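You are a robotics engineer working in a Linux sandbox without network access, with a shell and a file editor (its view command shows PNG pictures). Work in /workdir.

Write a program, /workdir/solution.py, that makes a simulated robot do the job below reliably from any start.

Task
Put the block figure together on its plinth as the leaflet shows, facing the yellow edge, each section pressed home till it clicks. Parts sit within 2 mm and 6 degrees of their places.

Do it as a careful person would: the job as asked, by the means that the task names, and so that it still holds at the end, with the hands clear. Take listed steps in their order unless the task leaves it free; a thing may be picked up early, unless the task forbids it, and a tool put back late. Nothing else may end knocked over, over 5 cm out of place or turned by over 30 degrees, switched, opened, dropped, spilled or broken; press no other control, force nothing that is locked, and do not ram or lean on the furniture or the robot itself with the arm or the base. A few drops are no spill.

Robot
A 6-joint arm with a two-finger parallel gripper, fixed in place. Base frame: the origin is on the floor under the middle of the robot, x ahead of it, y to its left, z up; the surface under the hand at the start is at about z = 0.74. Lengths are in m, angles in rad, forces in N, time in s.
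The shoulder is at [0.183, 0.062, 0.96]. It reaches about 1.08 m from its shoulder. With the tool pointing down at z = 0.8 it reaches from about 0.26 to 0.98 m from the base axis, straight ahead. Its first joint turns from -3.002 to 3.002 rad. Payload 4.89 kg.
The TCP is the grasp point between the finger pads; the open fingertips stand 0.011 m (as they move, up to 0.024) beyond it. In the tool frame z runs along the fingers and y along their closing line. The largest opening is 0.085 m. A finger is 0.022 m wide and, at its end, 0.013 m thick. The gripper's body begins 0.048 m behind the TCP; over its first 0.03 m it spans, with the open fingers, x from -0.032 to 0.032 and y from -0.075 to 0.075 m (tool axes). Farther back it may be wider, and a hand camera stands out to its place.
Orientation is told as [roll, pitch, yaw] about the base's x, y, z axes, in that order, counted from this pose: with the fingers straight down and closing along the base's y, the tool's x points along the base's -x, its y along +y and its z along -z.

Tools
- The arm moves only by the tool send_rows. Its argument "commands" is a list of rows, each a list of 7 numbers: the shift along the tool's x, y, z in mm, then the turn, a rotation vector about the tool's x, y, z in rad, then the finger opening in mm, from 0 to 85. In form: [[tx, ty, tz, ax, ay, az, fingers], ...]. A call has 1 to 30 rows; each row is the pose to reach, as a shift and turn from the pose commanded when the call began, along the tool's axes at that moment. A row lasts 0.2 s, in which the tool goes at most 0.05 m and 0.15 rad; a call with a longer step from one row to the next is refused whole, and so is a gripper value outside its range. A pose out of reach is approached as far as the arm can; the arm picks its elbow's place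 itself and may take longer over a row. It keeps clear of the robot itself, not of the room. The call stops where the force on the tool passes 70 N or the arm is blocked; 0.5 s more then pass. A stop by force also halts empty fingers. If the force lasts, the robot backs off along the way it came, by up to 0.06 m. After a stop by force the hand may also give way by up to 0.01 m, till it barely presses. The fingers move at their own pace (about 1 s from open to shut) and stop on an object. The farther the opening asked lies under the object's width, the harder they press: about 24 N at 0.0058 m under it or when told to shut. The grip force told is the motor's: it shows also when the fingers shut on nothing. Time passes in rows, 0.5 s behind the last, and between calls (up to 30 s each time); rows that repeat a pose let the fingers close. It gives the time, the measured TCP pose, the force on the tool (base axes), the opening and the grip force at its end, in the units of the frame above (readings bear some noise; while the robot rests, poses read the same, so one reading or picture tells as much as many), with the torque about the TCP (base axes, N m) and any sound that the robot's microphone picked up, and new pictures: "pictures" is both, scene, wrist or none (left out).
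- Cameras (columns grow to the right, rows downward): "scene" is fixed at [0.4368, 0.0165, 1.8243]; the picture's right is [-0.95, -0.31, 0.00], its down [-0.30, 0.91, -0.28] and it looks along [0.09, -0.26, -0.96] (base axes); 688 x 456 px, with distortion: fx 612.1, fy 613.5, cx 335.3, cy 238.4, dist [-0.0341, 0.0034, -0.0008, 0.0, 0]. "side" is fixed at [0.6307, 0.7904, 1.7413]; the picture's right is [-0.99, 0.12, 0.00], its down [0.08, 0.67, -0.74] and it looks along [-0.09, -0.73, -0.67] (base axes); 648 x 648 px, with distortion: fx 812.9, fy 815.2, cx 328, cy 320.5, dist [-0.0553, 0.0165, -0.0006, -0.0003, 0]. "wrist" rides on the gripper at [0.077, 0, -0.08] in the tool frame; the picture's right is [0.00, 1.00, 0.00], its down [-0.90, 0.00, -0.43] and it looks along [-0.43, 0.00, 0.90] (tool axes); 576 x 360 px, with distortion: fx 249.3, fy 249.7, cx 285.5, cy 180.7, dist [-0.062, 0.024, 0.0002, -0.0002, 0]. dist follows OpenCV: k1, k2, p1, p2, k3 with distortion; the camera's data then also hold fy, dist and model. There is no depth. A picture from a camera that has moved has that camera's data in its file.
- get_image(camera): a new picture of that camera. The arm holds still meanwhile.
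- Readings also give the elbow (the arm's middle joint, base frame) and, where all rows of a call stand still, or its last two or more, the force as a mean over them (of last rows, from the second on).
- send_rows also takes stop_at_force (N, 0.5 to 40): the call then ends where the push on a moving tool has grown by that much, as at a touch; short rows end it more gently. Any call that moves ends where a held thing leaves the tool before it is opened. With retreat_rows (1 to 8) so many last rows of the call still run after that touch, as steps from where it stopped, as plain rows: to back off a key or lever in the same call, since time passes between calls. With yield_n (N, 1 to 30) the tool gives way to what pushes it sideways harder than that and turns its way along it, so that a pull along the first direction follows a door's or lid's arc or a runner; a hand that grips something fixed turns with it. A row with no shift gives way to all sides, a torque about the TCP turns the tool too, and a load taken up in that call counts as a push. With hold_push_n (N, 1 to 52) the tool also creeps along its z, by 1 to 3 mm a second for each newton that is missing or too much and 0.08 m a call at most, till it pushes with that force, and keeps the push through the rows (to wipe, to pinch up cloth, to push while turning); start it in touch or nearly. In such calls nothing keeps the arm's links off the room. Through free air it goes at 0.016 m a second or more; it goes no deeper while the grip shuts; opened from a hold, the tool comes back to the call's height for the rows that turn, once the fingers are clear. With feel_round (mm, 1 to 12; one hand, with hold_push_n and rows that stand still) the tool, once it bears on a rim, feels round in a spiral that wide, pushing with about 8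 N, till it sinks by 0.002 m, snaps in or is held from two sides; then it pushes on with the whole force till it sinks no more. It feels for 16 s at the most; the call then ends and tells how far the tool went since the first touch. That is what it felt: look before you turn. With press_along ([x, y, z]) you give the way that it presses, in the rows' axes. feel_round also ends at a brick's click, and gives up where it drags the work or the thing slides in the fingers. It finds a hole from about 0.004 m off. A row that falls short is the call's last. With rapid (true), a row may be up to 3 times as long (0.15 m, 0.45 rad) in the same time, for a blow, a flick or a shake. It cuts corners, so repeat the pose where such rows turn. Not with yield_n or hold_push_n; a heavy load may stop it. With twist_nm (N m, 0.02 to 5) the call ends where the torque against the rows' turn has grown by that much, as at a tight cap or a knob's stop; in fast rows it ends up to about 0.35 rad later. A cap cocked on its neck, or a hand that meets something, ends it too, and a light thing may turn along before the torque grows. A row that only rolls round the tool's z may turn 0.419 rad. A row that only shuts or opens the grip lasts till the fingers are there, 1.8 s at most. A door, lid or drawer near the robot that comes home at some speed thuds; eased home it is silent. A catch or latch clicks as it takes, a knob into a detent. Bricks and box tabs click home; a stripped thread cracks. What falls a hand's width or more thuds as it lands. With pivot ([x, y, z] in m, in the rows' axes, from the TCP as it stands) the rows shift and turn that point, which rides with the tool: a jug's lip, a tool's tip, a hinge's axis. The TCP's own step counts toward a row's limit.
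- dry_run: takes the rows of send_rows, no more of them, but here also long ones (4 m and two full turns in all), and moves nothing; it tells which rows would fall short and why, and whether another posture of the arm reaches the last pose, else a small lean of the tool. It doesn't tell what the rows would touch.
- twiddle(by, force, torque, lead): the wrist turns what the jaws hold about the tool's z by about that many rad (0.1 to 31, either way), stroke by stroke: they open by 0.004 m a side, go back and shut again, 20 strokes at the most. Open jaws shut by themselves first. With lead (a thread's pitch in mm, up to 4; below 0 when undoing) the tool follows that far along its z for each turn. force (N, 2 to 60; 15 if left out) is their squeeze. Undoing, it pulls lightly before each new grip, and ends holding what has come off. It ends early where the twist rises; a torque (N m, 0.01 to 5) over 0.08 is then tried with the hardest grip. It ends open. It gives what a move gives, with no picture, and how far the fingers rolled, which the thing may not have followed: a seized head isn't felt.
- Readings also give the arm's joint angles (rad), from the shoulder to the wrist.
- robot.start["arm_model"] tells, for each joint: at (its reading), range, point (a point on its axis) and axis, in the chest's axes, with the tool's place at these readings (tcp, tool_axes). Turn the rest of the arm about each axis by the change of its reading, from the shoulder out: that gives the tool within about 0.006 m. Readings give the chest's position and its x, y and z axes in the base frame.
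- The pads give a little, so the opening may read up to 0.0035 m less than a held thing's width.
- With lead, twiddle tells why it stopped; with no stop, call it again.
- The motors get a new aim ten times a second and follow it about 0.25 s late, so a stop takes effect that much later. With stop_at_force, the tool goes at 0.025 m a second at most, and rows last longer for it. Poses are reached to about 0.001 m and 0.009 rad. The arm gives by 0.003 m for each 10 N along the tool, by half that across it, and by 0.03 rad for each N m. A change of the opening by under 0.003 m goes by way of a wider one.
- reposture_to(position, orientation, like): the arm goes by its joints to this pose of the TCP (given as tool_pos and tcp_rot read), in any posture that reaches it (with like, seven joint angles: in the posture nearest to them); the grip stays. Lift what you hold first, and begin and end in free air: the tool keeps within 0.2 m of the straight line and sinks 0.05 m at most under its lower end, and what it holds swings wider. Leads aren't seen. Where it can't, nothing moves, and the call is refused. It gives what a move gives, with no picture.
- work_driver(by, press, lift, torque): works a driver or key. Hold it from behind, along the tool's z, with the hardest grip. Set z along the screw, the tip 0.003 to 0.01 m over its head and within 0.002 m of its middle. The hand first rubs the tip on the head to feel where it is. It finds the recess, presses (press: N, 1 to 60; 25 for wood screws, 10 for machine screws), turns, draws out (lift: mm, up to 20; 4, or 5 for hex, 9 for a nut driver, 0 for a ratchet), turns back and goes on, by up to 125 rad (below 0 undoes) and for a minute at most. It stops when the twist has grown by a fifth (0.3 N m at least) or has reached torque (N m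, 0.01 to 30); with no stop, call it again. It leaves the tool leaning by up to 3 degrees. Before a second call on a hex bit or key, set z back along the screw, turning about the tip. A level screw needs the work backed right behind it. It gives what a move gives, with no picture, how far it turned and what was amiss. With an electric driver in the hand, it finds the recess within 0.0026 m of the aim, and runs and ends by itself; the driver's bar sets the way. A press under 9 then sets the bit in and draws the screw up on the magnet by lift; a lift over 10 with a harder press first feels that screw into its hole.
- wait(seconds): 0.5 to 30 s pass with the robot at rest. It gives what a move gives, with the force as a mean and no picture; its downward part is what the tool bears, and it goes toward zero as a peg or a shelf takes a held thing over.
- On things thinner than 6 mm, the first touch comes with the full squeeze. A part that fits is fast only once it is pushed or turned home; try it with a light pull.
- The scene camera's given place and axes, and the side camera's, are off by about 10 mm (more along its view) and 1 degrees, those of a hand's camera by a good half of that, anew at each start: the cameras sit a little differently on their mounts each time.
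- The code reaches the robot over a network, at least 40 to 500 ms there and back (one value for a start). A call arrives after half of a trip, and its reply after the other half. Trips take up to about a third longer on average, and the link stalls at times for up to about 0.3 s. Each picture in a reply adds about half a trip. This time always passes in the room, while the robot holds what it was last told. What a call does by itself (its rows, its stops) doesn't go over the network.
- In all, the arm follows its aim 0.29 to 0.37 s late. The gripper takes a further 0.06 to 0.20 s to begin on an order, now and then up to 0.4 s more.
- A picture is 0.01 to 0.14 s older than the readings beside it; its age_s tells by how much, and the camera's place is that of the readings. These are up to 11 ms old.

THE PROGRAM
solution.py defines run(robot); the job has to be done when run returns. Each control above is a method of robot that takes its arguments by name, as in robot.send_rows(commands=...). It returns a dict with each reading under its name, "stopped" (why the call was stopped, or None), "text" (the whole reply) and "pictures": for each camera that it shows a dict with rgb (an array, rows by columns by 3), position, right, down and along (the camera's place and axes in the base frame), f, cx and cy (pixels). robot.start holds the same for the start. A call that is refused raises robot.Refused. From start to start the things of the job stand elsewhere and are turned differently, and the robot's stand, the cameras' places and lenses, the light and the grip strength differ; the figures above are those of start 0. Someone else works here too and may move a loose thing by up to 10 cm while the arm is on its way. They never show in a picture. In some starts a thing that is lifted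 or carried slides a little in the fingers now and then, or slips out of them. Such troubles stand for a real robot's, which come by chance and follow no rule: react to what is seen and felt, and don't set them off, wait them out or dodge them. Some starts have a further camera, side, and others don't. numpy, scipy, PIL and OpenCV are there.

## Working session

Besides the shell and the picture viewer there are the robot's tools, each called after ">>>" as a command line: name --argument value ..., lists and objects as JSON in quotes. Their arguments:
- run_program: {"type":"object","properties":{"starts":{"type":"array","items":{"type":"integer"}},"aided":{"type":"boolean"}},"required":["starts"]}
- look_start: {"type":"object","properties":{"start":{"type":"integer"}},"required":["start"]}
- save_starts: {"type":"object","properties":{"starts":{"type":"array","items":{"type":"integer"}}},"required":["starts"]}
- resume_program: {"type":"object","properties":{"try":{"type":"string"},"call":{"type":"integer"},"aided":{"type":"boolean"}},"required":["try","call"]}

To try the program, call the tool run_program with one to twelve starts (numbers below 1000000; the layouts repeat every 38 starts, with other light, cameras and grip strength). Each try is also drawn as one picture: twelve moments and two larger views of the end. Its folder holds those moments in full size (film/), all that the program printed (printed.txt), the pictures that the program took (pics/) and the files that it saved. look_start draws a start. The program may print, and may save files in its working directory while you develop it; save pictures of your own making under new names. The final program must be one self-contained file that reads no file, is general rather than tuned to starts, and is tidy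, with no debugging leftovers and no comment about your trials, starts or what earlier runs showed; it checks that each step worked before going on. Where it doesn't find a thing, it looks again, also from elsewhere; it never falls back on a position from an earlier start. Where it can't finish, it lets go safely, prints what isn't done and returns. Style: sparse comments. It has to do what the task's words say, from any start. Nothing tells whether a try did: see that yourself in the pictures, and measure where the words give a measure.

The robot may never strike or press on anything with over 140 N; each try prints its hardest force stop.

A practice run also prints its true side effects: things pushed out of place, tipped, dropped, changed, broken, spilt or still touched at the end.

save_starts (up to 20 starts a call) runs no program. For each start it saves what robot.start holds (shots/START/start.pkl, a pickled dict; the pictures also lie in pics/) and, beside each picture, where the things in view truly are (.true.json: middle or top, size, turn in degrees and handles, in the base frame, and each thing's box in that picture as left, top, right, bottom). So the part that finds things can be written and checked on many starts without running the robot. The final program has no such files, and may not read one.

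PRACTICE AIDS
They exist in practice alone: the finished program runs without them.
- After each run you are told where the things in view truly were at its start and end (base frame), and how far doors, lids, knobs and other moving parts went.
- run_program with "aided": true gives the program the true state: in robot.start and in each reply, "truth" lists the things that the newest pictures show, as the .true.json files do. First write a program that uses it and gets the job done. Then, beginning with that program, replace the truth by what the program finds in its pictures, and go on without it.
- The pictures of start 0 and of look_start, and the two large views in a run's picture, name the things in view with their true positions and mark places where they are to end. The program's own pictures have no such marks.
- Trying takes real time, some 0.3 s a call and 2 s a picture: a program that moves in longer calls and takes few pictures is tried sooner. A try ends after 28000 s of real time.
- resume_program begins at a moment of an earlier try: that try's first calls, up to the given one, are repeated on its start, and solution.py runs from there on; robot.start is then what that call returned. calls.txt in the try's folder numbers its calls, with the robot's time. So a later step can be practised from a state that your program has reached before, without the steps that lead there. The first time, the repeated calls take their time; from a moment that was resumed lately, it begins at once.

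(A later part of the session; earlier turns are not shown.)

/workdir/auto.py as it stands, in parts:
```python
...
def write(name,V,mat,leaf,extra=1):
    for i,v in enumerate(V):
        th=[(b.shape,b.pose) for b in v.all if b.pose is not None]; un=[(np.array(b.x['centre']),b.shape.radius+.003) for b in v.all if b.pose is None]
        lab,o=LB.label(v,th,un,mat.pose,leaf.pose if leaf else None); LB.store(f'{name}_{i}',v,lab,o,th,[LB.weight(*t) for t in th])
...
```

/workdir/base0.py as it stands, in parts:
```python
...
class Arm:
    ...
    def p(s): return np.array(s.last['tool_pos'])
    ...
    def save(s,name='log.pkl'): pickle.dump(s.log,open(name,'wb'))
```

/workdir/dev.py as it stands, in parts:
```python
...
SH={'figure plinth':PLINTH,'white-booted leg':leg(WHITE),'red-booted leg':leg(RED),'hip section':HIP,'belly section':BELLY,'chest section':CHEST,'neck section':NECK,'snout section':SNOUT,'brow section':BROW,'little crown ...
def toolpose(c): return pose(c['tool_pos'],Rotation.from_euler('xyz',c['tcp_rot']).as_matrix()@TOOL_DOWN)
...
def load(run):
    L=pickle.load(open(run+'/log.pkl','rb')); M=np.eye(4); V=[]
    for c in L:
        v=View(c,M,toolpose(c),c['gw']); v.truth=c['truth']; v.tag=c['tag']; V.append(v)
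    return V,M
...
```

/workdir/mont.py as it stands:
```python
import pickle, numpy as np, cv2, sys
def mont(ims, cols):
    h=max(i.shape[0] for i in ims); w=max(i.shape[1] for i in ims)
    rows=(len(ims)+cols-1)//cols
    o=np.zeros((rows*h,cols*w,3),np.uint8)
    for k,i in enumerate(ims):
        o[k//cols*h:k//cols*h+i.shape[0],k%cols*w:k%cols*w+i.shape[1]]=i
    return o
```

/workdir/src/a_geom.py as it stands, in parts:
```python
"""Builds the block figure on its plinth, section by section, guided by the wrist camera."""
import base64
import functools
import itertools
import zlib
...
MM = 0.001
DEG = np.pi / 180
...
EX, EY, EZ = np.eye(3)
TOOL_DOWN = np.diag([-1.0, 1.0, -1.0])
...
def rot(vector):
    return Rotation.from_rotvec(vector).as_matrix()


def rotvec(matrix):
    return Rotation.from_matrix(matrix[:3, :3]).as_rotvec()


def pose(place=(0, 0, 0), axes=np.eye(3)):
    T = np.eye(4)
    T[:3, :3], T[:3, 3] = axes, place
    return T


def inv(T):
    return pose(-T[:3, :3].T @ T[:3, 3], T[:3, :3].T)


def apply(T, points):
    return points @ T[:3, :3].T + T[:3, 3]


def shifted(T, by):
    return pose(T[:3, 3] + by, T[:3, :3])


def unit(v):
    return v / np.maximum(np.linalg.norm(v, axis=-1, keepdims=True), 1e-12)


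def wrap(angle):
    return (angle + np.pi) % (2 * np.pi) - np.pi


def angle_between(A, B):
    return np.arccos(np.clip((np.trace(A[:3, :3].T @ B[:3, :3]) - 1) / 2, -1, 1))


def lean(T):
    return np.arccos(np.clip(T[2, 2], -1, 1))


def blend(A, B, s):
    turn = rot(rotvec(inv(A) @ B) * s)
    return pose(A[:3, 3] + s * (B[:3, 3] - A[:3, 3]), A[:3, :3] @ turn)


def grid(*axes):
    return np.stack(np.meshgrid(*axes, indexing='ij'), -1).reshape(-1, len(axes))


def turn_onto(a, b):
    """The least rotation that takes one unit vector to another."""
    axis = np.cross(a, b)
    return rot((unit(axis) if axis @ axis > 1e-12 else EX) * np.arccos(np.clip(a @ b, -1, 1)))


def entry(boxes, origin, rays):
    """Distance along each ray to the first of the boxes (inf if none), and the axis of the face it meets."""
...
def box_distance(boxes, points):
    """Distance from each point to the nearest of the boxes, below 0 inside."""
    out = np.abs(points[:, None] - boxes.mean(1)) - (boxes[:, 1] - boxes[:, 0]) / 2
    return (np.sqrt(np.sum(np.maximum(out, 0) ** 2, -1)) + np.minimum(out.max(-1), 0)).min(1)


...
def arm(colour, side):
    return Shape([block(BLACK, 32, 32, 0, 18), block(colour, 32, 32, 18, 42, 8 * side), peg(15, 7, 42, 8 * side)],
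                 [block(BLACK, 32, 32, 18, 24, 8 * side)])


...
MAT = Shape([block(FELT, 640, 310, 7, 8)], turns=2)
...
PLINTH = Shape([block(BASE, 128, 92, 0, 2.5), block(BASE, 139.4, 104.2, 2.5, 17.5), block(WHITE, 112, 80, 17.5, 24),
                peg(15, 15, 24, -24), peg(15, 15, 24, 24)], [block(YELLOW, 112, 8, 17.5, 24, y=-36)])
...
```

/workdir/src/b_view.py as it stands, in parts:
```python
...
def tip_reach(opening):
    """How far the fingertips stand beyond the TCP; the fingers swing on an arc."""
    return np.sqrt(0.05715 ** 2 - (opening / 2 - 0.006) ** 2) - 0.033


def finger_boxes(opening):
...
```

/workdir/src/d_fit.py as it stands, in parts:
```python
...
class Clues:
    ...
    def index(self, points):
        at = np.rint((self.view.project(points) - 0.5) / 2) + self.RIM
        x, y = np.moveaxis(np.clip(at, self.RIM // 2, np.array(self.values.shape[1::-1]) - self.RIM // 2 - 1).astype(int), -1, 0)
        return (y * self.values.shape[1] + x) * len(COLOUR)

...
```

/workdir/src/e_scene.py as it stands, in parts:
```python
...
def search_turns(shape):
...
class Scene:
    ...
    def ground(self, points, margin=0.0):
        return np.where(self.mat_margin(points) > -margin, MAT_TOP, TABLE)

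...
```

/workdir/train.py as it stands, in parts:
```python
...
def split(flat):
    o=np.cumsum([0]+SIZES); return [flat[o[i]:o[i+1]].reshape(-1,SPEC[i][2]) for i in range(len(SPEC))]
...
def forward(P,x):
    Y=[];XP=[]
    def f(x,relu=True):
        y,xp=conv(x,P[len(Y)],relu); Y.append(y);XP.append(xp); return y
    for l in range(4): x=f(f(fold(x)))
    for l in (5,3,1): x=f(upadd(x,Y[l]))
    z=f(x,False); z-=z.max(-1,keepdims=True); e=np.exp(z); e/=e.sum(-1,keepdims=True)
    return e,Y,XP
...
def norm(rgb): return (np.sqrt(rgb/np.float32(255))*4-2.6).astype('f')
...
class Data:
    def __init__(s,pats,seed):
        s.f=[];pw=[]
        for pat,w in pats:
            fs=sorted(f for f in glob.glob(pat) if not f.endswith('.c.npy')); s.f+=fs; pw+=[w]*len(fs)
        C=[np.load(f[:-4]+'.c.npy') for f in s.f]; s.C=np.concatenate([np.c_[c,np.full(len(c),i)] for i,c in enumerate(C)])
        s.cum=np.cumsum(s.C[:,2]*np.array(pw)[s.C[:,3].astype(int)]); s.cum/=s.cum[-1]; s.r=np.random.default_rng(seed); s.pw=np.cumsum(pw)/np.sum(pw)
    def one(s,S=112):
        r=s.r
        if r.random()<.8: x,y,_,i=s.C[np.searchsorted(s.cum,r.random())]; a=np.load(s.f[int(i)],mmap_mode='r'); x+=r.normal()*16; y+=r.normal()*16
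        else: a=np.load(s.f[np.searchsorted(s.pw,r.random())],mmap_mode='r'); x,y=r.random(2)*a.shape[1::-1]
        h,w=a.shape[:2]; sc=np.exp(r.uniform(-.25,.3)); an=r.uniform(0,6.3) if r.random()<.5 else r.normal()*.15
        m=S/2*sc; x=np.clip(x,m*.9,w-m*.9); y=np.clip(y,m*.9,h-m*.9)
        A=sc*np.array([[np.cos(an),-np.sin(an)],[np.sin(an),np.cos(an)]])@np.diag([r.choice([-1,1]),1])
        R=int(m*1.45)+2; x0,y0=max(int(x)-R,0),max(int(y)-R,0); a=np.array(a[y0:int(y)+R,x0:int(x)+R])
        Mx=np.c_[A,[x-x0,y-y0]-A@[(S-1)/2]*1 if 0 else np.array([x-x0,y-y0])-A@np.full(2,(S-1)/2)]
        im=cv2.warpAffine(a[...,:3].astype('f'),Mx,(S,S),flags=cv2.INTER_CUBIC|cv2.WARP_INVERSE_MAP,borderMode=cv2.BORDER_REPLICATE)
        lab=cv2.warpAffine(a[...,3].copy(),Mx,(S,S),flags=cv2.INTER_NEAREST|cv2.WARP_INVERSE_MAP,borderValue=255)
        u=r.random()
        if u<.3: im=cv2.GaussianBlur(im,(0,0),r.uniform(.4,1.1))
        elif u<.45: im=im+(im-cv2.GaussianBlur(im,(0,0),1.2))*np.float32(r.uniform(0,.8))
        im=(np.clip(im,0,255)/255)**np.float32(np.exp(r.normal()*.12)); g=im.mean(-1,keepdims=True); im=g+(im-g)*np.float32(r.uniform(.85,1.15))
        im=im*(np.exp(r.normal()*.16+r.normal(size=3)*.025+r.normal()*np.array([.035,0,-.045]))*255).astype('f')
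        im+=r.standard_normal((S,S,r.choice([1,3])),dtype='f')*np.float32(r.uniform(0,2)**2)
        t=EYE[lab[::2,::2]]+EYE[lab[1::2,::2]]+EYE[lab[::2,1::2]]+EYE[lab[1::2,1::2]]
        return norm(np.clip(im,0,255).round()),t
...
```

View /workdir/v/lab0.png

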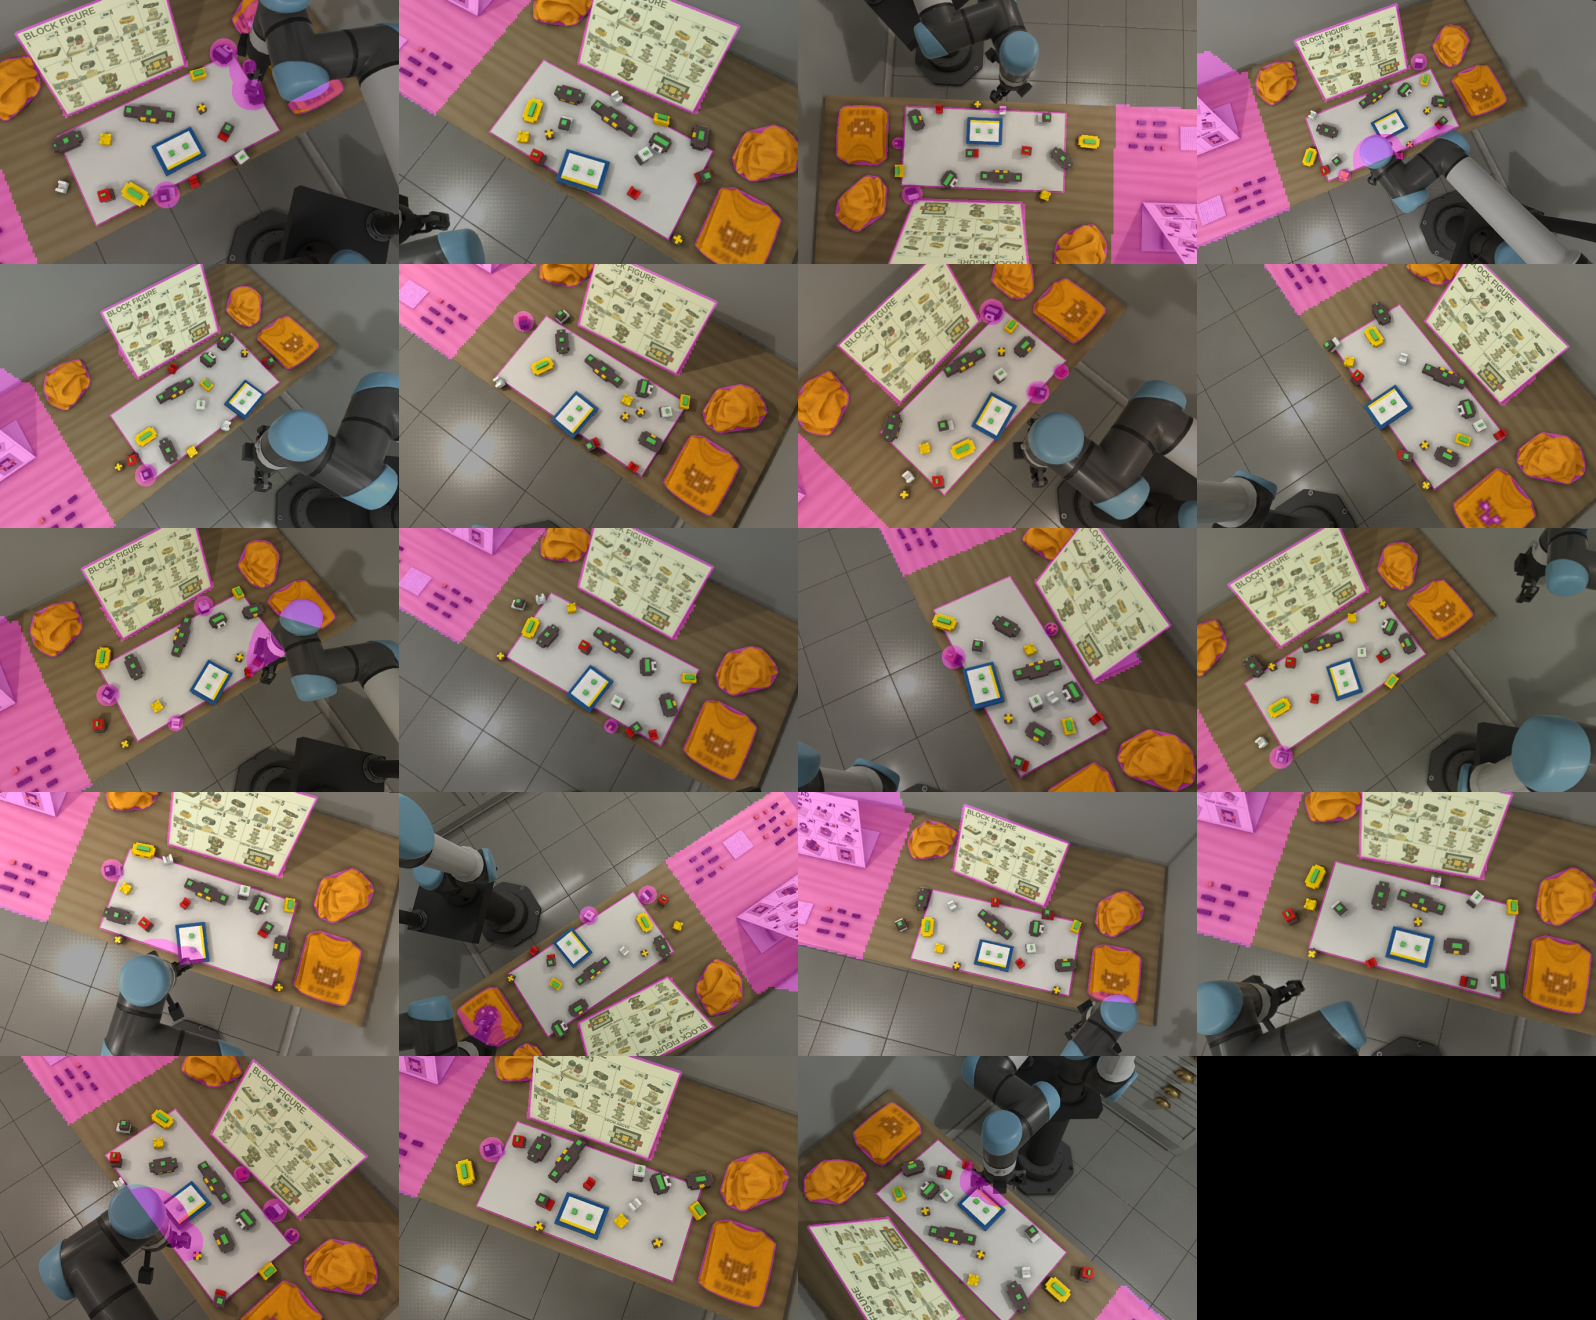

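```bash
cd /workdir && cat > mine.py <<'E'
from train import *
COL=np.repeat(np.arange(10),[1,3,3,3,3,2,2,1,1,1]); P=split(np.load(sys.argv[1])); r=np.random.default_rng(0); tot=[]
fs=sorted(f for f in glob.glob('ds/*.npy') if f[-6] != '.')
for f in fs[int(sys.argv[2])::2]:
    a=np.load(f); h,w=a.shape[:2]; p=forward(P,norm(np.pad(a[...,:3],((0,-h%16),(0,-w%16),(0,0)),'edge'))[None])[0][0][:h//2,:w//2]
    lab=a[::2,::2,3]; ok=lab<255; l=np.where(ok,lab,0); pk=np.take_along_axis(p,l[...,None].astype(int),-1)[...,0]; pc=np.take_along_axis(p@(COL[:,None]==np.arange(10)).astype('f'),COL[l][...,None],-1)[...,0]
    kit=np.maximum(p[...,1:17].sum(-1),(l>0)&(l<17))
    e=((1-pc)+.4*(pc-pk))*ok*(.12+kit); e=cv2.erode(e.astype('f'),np.ones((2,2),np.uint8))**2
    s=e.sum(); j=r.choice(e.size,24,p=(e/s).ravel().astype('d')/(e/s).astype('d').sum()); np.save(f[:-4]+'.h.npy',np.c_[j%(w//2)*2,j//(w//2)*2,np.full(24,s**.7)]); tot.append((s,f))
tot.sort(reverse=True); print(np.mean([t for t,_ in tot]),[(round(float(t)),f[3:-4]) for t,f in tot[:8]])
E
python3 - <<'E'
s=open('/workdir/train.py').read()
old=s[s.index("        s.f=[];pw=[]"):s.index("        else: a=np.load(s.f[np.searchsorted(s.pw")]
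new='''        s.f=[];pw=[]
        for pat,w in pats:
            fs=sorted(f for f in glob.glob(pat) if f[-6]!='.' and f not in s.f); s.f+=fs; pw+=[w]*len(fs)
        s.T=[]
        for e in 'ch':
            C=[np.load(f[:-3]+e+'.npy') if os.path.exists(f[:-3]+e+'.npy') else np.zeros((0,3)) for f in s.f]; C=np.concatenate([np.c_[c,np.full(len(c),i)] for i,c in enumerate(C)])
            cum=np.cumsum(C[:,2]*np.array(pw)[C[:,3].astype(int)]); s.T.append((C,cum/cum[-1]))
        s.r=np.random.default_rng(seed); s.pw=np.cumsum(pw)/np.sum(pw)
    def one(s,S=112):
        r=s.r; u=r.random()
        if u<.87: C,cum=s.T[int(u>.47)]; x,y,_,i=C[np.searchsorted(cum,r.random())]; a=np.load(s.f[int(i)],mmap_mode='r'); x+=r.normal()*16; y+=r.normal()*16
'''
open('/workdir/train.py','w').write(s.replace(old,new))
E
export OPENBLAS_NUM_THREADS=1; rm -f val/*; mv ds/008_start73_* val/; python3 mine.py net1.npy 0 & python3 mine.py net1.npy 1; wait; nohup python3 train.py net1.npy net2.npy 2700 0.002 'ds/scene*.npy=1.5' 'ds/*.npy=1' > tr2.log 2>&1 &
```

```text
319.9609 [(2189, 'scene_8'), (1929, 'scene_6'), (1768, 'scene_23'), (1604, 'scene_27'), (1367, 'scene_4'), (1360, 'scene_36'), (1271, 'scene_16'), (1261, 'scene_0')]
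315.94513 [(2698, 'scene_17'), (2490, 'scene_35'), (2000, 'scene_28'), (1664, 'scene_19'), (1477, '008_start70_11'), (1359, 'scene_1'), (1315, 'scene_26'), (1240, 'scene_7')]
```

```bash
cd /workdir && cat > src/f_arm.py <<'E'


# ---------------------------------------------------------------- the arm

class Trouble(Exception):
    """A step did not go as planned."""


class Arm:
    def __init__(self, robot):
        self.robot, self.state = robot, robot.start
        self.opening = self.width
        self.heard = ''
        model = robot.start['arm_model']
        base, shoulder, _, elbow, pitch, roll, _ = np.array(model['point'])
        side = np.array(model['axis'][1])
        self.base = base + robot.start['chest position']
        self.upper, self.fore = (np.linalg.norm(np.cross(link, side)) for link in (elbow - shoulder, pitch - elbow))
        self.offset, self.wrist_width = (roll - base) @ side, (roll - pitch) @ side
        self.wrist = abs((model['tcp'] - roll) @ model['axis'][5])
        self.hand = (model['tcp'] - roll) @ model['axis'][6]
        self.roll_limit = model['range'][6][1] - 0.08

    @property
    def tool(self):
        return pose(self.state['tool_pos'], Rotation.from_euler('xyz', self.state['tcp_rot']).as_matrix() @ TOOL_DOWN)

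    @property
    def width(self):
        return self.state['gripper_width']

    def posture(self, T):
        """First and last joint angle and the middles of the wrist's housings; None where the pose is out of reach."""
        along = T[:3, 2]
        centre = T[:3, 3] - self.hand * along - self.base
        if np.hypot(*centre[:2]) < 0.28:
            return None
        swing = np.arctan2(centre[1], centre[0]) - np.arcsin(self.offset / np.hypot(*centre[:2]))
        side = np.array([-np.sin(swing), np.cos(swing), 0])
        back = unit(cross(side, along))
        roll = np.arctan2(cross(back, T[:3, 0]) @ along, back @ T[:3, 0])
        pitch = centre + self.wrist * back
        span = np.linalg.norm(cross(pitch, side))
        if not 0.25 < span < 0.988 * (self.upper + self.fore) or abs(side @ along) > 0.9 or abs(roll) > self.roll_limit:
            return None
        end = pitch - self.wrist_width * side
        return swing, roll, self.base + [centre, pitch, (pitch + end) / 2, end]

    def reaches(self, *poses):
        return all(self.posture(T) is not None for T in poses)

    def _take(self, reply):
        self.state = reply
        self.heard += str(reply.get('heard') or '')
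        return reply['stopped']

    def follow(self, poses, **options):
        """Goes through the poses, one a row; returns why the arm stopped short, if it did."""
        poses = list(poses)
        while poses:
            steps = [inv(self.tool) @ T for T in poses[:30]]
            steps = list(itertools.takewhile(lambda T: angle_between(T, np.eye(4)) < 2.6, steps))
            rows = [[*map(float, T[:3, 3] / MM), *map(float, rotvec(T)), float(self.opening / MM)] for T in steps]
            stopped = self._take(self.robot.send_rows(commands=rows, **options))
            if stopped:
                return stopped
            del poses[:len(rows)]

    def line(self, goal, step=0.02, **options):
        start = self.tool
        count = int(max(np.linalg.norm(goal[:3, 3] - start[:3, 3]) / step, angle_between(start, goal) / 0.1)) + 1
        return self.follow([blend(start, goal, k / count) for k in range(1, count + 1)], **options)

    def align(self, goal):
        """Goes to a nearby pose and takes out what the arm falls short by."""
        for _ in range(3):
            error = inv(self.tool) @ goal
            if np.linalg.norm(error[:3, 3]) < 0.4 * MM and angle_between(self.tool, goal) < 0.006:
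                return
            if self.line(goal):
                raise Trouble('the hand was stopped')
        if np.linalg.norm(goal[:3, 3] - self.tool[:3, 3]) > 3 * MM:
            raise Trouble('the arm falls short')

    def stay(self, rows=1, **options):
        return self._take(self.robot.send_rows(commands=[[0.0] * 6 + [float(self.opening / MM)]] * rows, **options))

    def grip(self, opening):
        self.opening = opening
        self.stay(2)

    def push(self, direction, force, **options):
        along = [float(a) for a in direction @ self.tool[:3, :3]]
        return self.stay(5, hold_push_n=force, press_along=along, **options)

    def picture(self, camera):
        return self.robot.get_image(camera=camera)['pictures'][camera]
E
python3 - <<'E'
s=open('/workdir/src/a_geom.py').read()
s=s.replace('''def wrap(angle):''','''def cross(a, b):
    return np.array([a[1] * b[2] - a[2] * b[1], a[2] * b[0] - a[0] * b[2], a[0] * b[1] - a[1] * b[0]])


def wrap(angle):''').replace("axis = np.cross(a, b)","axis = cross(a, b)")
open('/workdir/src/a_geom.py','w').write(s)
E
cat > src/g_plan.py <<'E'


# ---------------------------------------------------------------- planning

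LENS = np.array([0.077, 0, -0.08])
HAND_BODY = np.array([[[-0.032, -0.075, -0.078], [0.032, 0.075, -0.048]], [[-0.041, -0.045, -0.2], [0.041, 0.045, -0.078]],
                      [[-0.056, -0.028, -0.14], [0, 0.028, -0.083]], [[0, -0.008, -0.125], [0.07, 0.008, -0.09]],
                      [[0.064, -0.017, -0.111], [0.102, 0.017, -0.074]]])
APPROACH = 0.055
Hold = collections.namedtuple('Hold', 'pose width cost')


@functools.lru_cache(256)
def hand_boxes(opening, closed):
    """The hand, with all the room that its fingers sweep between two openings, and the corners of all that."""
    fingers = np.array([finger_boxes(opening), finger_boxes(closed)])[:, [0, 1, 2, 3, 5, 6, 7, 8]]
    boxes = np.concatenate([np.stack([fingers[:, :, 0].min(0), fingers[:, :, 1].max(0)], 1), HAND_BODY])
    return boxes, np.concatenate([grid(*box.T) for box in boxes])


def slant(T):
    """How far the tool leans from straight down."""
    return np.pi - lean(T)


def backed(T, distance):
    return shifted(T, -distance * T[:3, 2])


@functools.lru_cache(None)
def holds(shape):
    """The ways to pinch a shape between two opposite sides, each as the tool's pose in the shape's frame."""
    found = []
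    for a, b in ((1, 0), (0, 1)):
        cells = np.zeros((3, 1)) + grid(*[[0] if k == a else np.arange(shape.low[k] + MM, shape.high[k], 2 * MM) for k in range(3)]).T
        within = ((cells[[b, 2]] > shape.boxes[:, 0][:, [b, 2], None]) & (cells[[b, 2]] < shape.boxes[:, 1][:, [b, 2], None])).all(1)
        low = np.where(within, shape.boxes[:, 0, a, None], 1).min(0)
        high = np.where(within, shape.boxes[:, 1, a, None], -1).max(0)
        cells, low, high = cells.T[low < high], low[low < high], high[low < high]
        closing = np.eye(3)[a]
        for pitch in np.arange(24) * 15 * DEG:
            along = rot(closing * pitch) @ -EZ
            axes = np.c_[cross(closing, along), closing, along]
            u, v = cells @ axes[:, 0], cells @ along
            for offset in shape.centre @ axes[:, 0] + np.array([0, -4, 4, -9, 9, -16, 16, -26, 26]) * MM:
                first = v[np.abs(u - offset) < 0.034].min() - MM
                for tip in np.arange(min(v.max() - 3 * MM, first + 0.05), first + 6 * MM, -3 * MM):
                    swept = (np.abs(u - offset) < 0.0125) & (v < tip + 1.5 * MM)
                    if not swept.any():
                        continue
                    near, far = low[swept].min(), high[swept].max()
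                    touch = (np.abs(u - offset) < 0.011) & (v < tip) & (v > tip - 0.036) & (low < near + 1e-4) & (high > far - 1e-4)
                    area, width = touch.sum() * 4, far - near
                    if area < 70 or not 0.012 < width < 0.073:
                        continue
                    middle = cells[touch].mean(0)
                    lever = abs(middle[b] - shape.centre[b] / 2)
                    cost = 200 / area + lever / 0.012 + abs(offset - middle @ axes[:, 0]) / 0.03 + 0.1 * (a == 0)
                    T = pose(axes @ [offset, (near + far) / 2, tip - tip_reach(width)], axes)
                    found += [Hold(T, width, cost), Hold(T @ pose(axes=rot(EZ * np.pi)), width, cost)]
    return sorted(found, key=lambda hold: hold.cost)


class Room:
    """The obstacles of a scene as points, each with a radius."""

    def __init__(self, scene, arm, but=None):
        self.scene, self.arm = scene, arm
        groups = [(apply(T, shape.skin), 0.0) for shape, T in scene.pieces(but)] + [(scene.cloth, 0.0)]
        x, y, z = MAT.high
        rim = np.r_[grid(np.arange(-x, x, 0.005), [-y, y], [z]), grid([-x, x], np.arange(-y, y, 0.005), [z])]
        groups.append((apply(scene.mat.pose, rim), 0.0))
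        if scene.leaflet.pose is not None:
            sheet = grid(np.linspace(-0.21, 0.21, 43), [0], np.linspace(0, 0.302, 31))
            foot = sheet[sheet[:, 2] < 0.17] @ rot(-EX * 60 * DEG).T
            groups += [(apply(scene.leaflet.pose, sheet), 5 * MM), (apply(scene.leaflet.pose, foot), 0.0)]
        self.points = np.concatenate([points for points, _ in groups])
        self.radii = np.concatenate([np.full(len(points), radius) for points, radius in groups])
        self.tree = cKDTree(self.points)

    def _gap(self, T, boxes, limit):
        local = (self.points - T[:3, 3]) @ T[:3, :3]
        low, high = boxes[:, 0].min(0) - limit, boxes[:, 1].max(0) + limit
        near = np.flatnonzero(np.abs(local[:, 2] - (low[2] + high[2]) / 2) < (high[2] - low[2]) / 2)
        near = near[((local[near] > low) & (local[near] < high)).all(1)]
        return (box_distance(boxes, local[near]) - self.radii[near]).min(initial=limit)

    def height(self, T, points):
        world = apply(T, points)
        return (world[:, 2] - self.scene.ground(world, 2 * MM)).min()

    def clearance(self, T, opening, closed=None, held=None, limit=0.02):
        """The least gap between the obstacles and the hand, the wrist or a held (shape, pose in the hand); -1 out of reach."""
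        posture = self.arm.posture(T)
        if posture is None:
            return -1.0
        housings = posture[2]
        x, y, _ = apply(inv(self.scene.mat.pose), housings).T
        gap = min(self.tree.query(housings)[0].min(), housings[:, 2].min() - MAT_TOP, 0.64 - np.abs(x).max(), 0.45 - y.max()) - 0.075
        boxes, corners = hand_boxes(round(opening, 4), round(opening if closed is None else closed, 4))
        gap = min(gap, self.height(T, corners) + MM)
        if gap > 0:
            gap = min(gap, self._gap(T, boxes, limit))
        if gap > 0 and held is not None:
            gap = min(gap, self._gap(T @ held[1], held[0].boxes, limit))
        return gap

    def best_opening(self, T, width, plays=(7 * MM, 4.5 * MM, 3 * MM)):
        """The opening with the most room on both sides of the fingers, at a pose and on the way in, and that room."""
        best = (-1.0, 0.085)
        for play in plays:
            opening = min(width + 2 * play, 0.085)
            room = min(self.clearance(T, opening, width, limit=0.008), (opening - width) / 2)
            for distance in (0.015, 0.035, APPROACH):
                if room > max(best[0], 0):
                    room = min(room, self.clearance(backed(T, distance), opening, limit=0.008))
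            best = max(best, (room, opening))
            if room >= 4 * MM or room < -6 * MM:
                break
        return best

    def between(self, A, B, step, turn):
        """Poses along a straight line that turn the way the last joint can."""
        tilts = [pose(axes=turn_onto(-EZ, T[:3, 2])) for T in (A, B)]
        yaws = [np.arctan2(*(inv(tilt) @ T)[1::-1, 0]) for tilt, T in zip(tilts, (A, B))]
        (swing_a, roll_a, _), (swing_b, roll_b, _) = self.arm.posture(A, loose=True), self.arm.posture(B, loose=True)
        wanted = swing_b - swing_a - (roll_b - roll_a)
        spin = wanted + wrap(yaws[1] - yaws[0] - wanted)
        count = int(max(np.linalg.norm(B[:3, 3] - A[:3, 3]) / step, (abs(spin) + angle_between(*tilts)) / turn)) + 1
        return [pose(A[:3, 3] + s * (B[:3, 3] - A[:3, 3]), blend(*tilts, s)[:3, :3] @ rot(EZ * spin * s) @ (inv(tilts[0]) @ A)[:3, :3])
                for s in np.arange(1, count + 1) / count]

    def lifted(self, T, level):
        """The pose raised to a level, and drawn in as far as the reach demands."""
        inward = unit((self.arm.base - T[:3, 3]) * [1, 1, 0])
        for pull in np.arange(0, 0.2, 0.02):
            raised = shifted(T, EZ * max(level - T[2, 3], 0) + inward * pull)
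            if self.arm.posture(raised, loose=True) is not None:
                return raised
        return T

    def route(self, start, goal, opening, held=None):
        """The corners of the lowest clear way, or None."""
        ends = [(T[:3, 3], self.clearance(T, opening, held=held)) for T in (start, goal)]
        corners = hand_boxes(round(opening, 4), round(opening, 4))[1]
        if held is not None:
            corners = np.r_[corners, apply(held[1], held[0].corners)]
        floors = [self.height(T, corners) for T in (start, goal)]

        def clear(T):
            away = [np.linalg.norm(T[:3, 3] - place) for place, _ in ends]
            need = min(0.016, *(min(0.6 * gap, gap - MM) + 0.1 * d for (_, gap), d in zip(ends, away)))
            floor = min(0.06, *(f - 9 * MM + 0.4 * d for f, d in zip(floors, away)))
            return self.height(T, corners) >= floor and self.clearance(T, opening, held=held) >= need

        low, high = sorted((start[2, 3], goal[2, 3]))
        for level in np.arange(low, max(high, 1.1) + 0.06, 0.025):
            way = [start, self.lifted(start, level), self.lifted(goal, level), goal]
            way = [B for A, B in zip([None] + way, way) if A is None or not np.allclose(A, B, atol=1e-4)]
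            poses = [T for A, B in zip(way, way[1:]) for T in self.between(A, B, 0.02, 0.15)]
            if all(clear(poses[k]) for k in sorted(range(len(poses)), key=lambda k: k % 4)):
                return way
        return None

    def viewpoints(self, target, heading, distance, tilt, radius):
        """Tool poses from which the camera sees a target, those nearest to the wanted line of sight first."""
        options = grid(np.arange(-11, 13) * 15 * DEG, np.array([0, -12, 12, 24]) * DEG, [1, 1.2, 1.5, 1.9])
        pieces = [(shape, T) for shape, T in self.scene.pieces() + self.scene.leaflet.pieces
                  if np.linalg.norm(shape.middle(T) - target) > radius]
        for turn, extra, farther in options[np.argsort(np.abs(options - [0, 0, 1]) @ [1.0, 1.5, 1.2])]:
            face = rot(EZ * (heading + turn))
            eye = target + face @ rot(-EY * (tilt + extra)) @ EZ * distance * farther
            axes = face @ rot(-EY * (tilt + extra - 19 * DEG)) @ TOOL_DOWN
            T = pose(eye - axes @ LENS, axes)
            sight = target + radius * 0.6 * np.array([EX, -EX, EY, -EY, 0 * EZ]) - eye
            hidden = sum((entry(s.boxes, apply(inv(P), eye), sight @ P[:3, :3])[0] < 0.85).sum() for s, P in pieces)
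            if hidden <= 1 and self.clearance(T, 0.085) >= 0.018:
                yield T
E
python3 - <<'E'
s=open('/workdir/src/f_arm.py').read()
s=s.replace("def posture(self, T):","def posture(self, T, loose=False):")
s=s.replace("""        if not 0.25 < span < 0.988 * (self.upper + self.fore) or abs(side @ along) > 0.9 or abs(roll) > self.roll_limit:
            return None
""","""        if span > (0.996 if loose else 0.988) * (self.upper + self.fore):
            return None
        if not loose and (span < 0.25 or abs(side @ along) > 0.9 or abs(roll) > self.roll_limit):
            return None
""")
open('/workdir/src/f_arm.py','w').write(s)
s=open('/workdir/src/a_geom.py').read()
s=s.replace("import base64\n","import base64\nimport collections\n")
open('/workdir/src/a_geom.py','w').write(s)
E
cat > t3.py <<'E'
from dev import *
class R: start=pickle.load(open('shots/0/start.pkl','rb'))
a=Arm(R); print(a.upper,a.fore,a.offset,a.wrist,a.wrist_width,a.hand,a.base)
L=pickle.load(open('runs/008_start48/log.pkl','rb'))
for c in L[::4]:
    T=toolpose(c); p=a.posture(T); print(np.round(p[:2],3) if p else None,c['q'],(apply(inv(T),c['position'])*1000).round(1))
for n,s in SH.items():
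    t=time.time(); print(n,len(s.rests),[round(lean(pose(axes=r))/DEG) for r in s.rests],len(search_turns(s)),len(s.points),len(s.skin),len(holds(s)) if s is not PLINTH else 0,round(time.time()-t,2))
    if s is not PLINTH: h=[h for h in holds(s) if slant(h.pose)<.1][0]; print('    ',(h.pose[:3,3]*1000-[0,0,tip_reach(h.width)*1000]).round(1),h.pose[:3,1].round(),round(h.width,4),round(h.cost,2))
E
python3 t3.py; cat tr2.log
```

```text
0.42498866276453445 0.39199915599433055 0.13401009 0.09997497999999999 0.12696667 0.2421 [ 6.000e-02 -1.000e-04  9.601e-01]
[-1.041 -0.426] [-1.042, 0.634, 0.0, 1.208, 1.602, 1.684, -0.426] [ 76.2  -0.3 -79.8]
[-0.744  0.065] [-0.744, 0.962, 0.0, 0.534, 1.29, 1.555, 0.065] [ 75.6   0.2 -80. ]
[-0.844 -0.898] [-0.843, 0.798, 0.0, 1.206, 2.056, 1.41, -0.899] [ 76.1  -0.8 -79.6]
[-0.506 -1.075] [-0.506, 0.831, 0.0, 1.133, 1.885, 1.593, -1.075] [ 76.7  -1.2 -80. ]
[-0.284  0.054] [-0.284, 1.016, 0.0, 0.801, 2.037, 1.688, 0.052] [ 76.1  -0.7 -79.9]
[-1.176  0.448] [-1.176, 0.656, 0.0, 1.4, 1.916, 1.553, 0.449] [ 76.2   0.8 -80.1]
[-0.948  1.432] [-0.948, 0.45, 0.0, 1.796, 2.028, 1.655, 1.431] [ 76.9   0.9 -80.4]
figure plinth 6 [0, 90, 90, 90, 90, 180] 270 752 1433 0 0.04
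white-booted leg 6 [0, 90, 90, 90, 124, 180] 156 180 414 7868 1.28
     [ 0.  0. 13.] [0. 1. 0.] 0.032 0.45
red-booted leg 6 [0, 90, 90, 90, 124, 180] 156 180 414 7868 1.27
     [ 0.  0. 13.] [0. 1. 0.] 0.032 0.45
hip section 8 [0, 90, 90, 90, 90, 150, 150, 180] 280 188 422 3818 0.79
     [0. 0. 4.] [0. 1. 0.] 0.048 0.77
belly section 5 [0, 90, 90, 150, 180] 141 260 520 3878 0.93
     [0. 0. 4.] [0. 1. 0.] 0.048 0.77
chest section 8 [0, 90, 90, 90, 90, 150, 150, 180] 360 464 852 3298 0.88
     [0. 0. 4.] [0. 1. 0.] 0.048 0.57
neck section 6 [0, 90, 90, 132, 132, 180] 116 278 486 5848 0.87
     [0. 0. 4.] [0. 1. 0.] 0.032 0.77
snout section 12 [0, 90, 90, 90, 90, 90, 90, 90, 90, 150, 159, 180] 384 238 544 5818 1.05
     [ 0. -4.  4.] [0. 1. 0.] 0.056 0.77
brow section 8 [0, 90, 90, 90, 90, 150, 150, 180] 320 430 758 3910 1.1
     [0. 0. 4.] [0. 1. 0.] 0.048 0.57
little crown 3 [0, 90, 180] 28 288 528 5000 0.84
     [0. 0. 4.] [0. 1. 0.] 0.032 0.66
figure ear 3 [0, 90, 180] 26 216 412 4066 0.74
     [0. 0. 4.] [0. 1. 0.] 0.024 0.5
white-sleeved arm 9 [0, 66, 90, 90, 90, 108, 142, 142, 180] 234 212 456 5950 1.2
     [0. 0. 4.] [0. 1. 0.] 0.032 0.35
red-sleeved arm 9 [0, 66, 90, 90, 90, 108, 142, 142, 180] 234 212 456 5938 1.14
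     [0. 0. 4.] [0. 1. 0.] 0.032 0.43
white figure hand 4 [0, 90, 90, 180] 54 304 512 5352 0.75
     [0. 0. 4.] [1. 0. 0.] 0.032 0.48
red figure hand 4 [0, 90, 90, 180] 54 304 512 5352 0.89
     [0. 0. 4.] [1. 0. 0.] 0.032 0.48
447 60 0.3309
1456 195 0.2612
```

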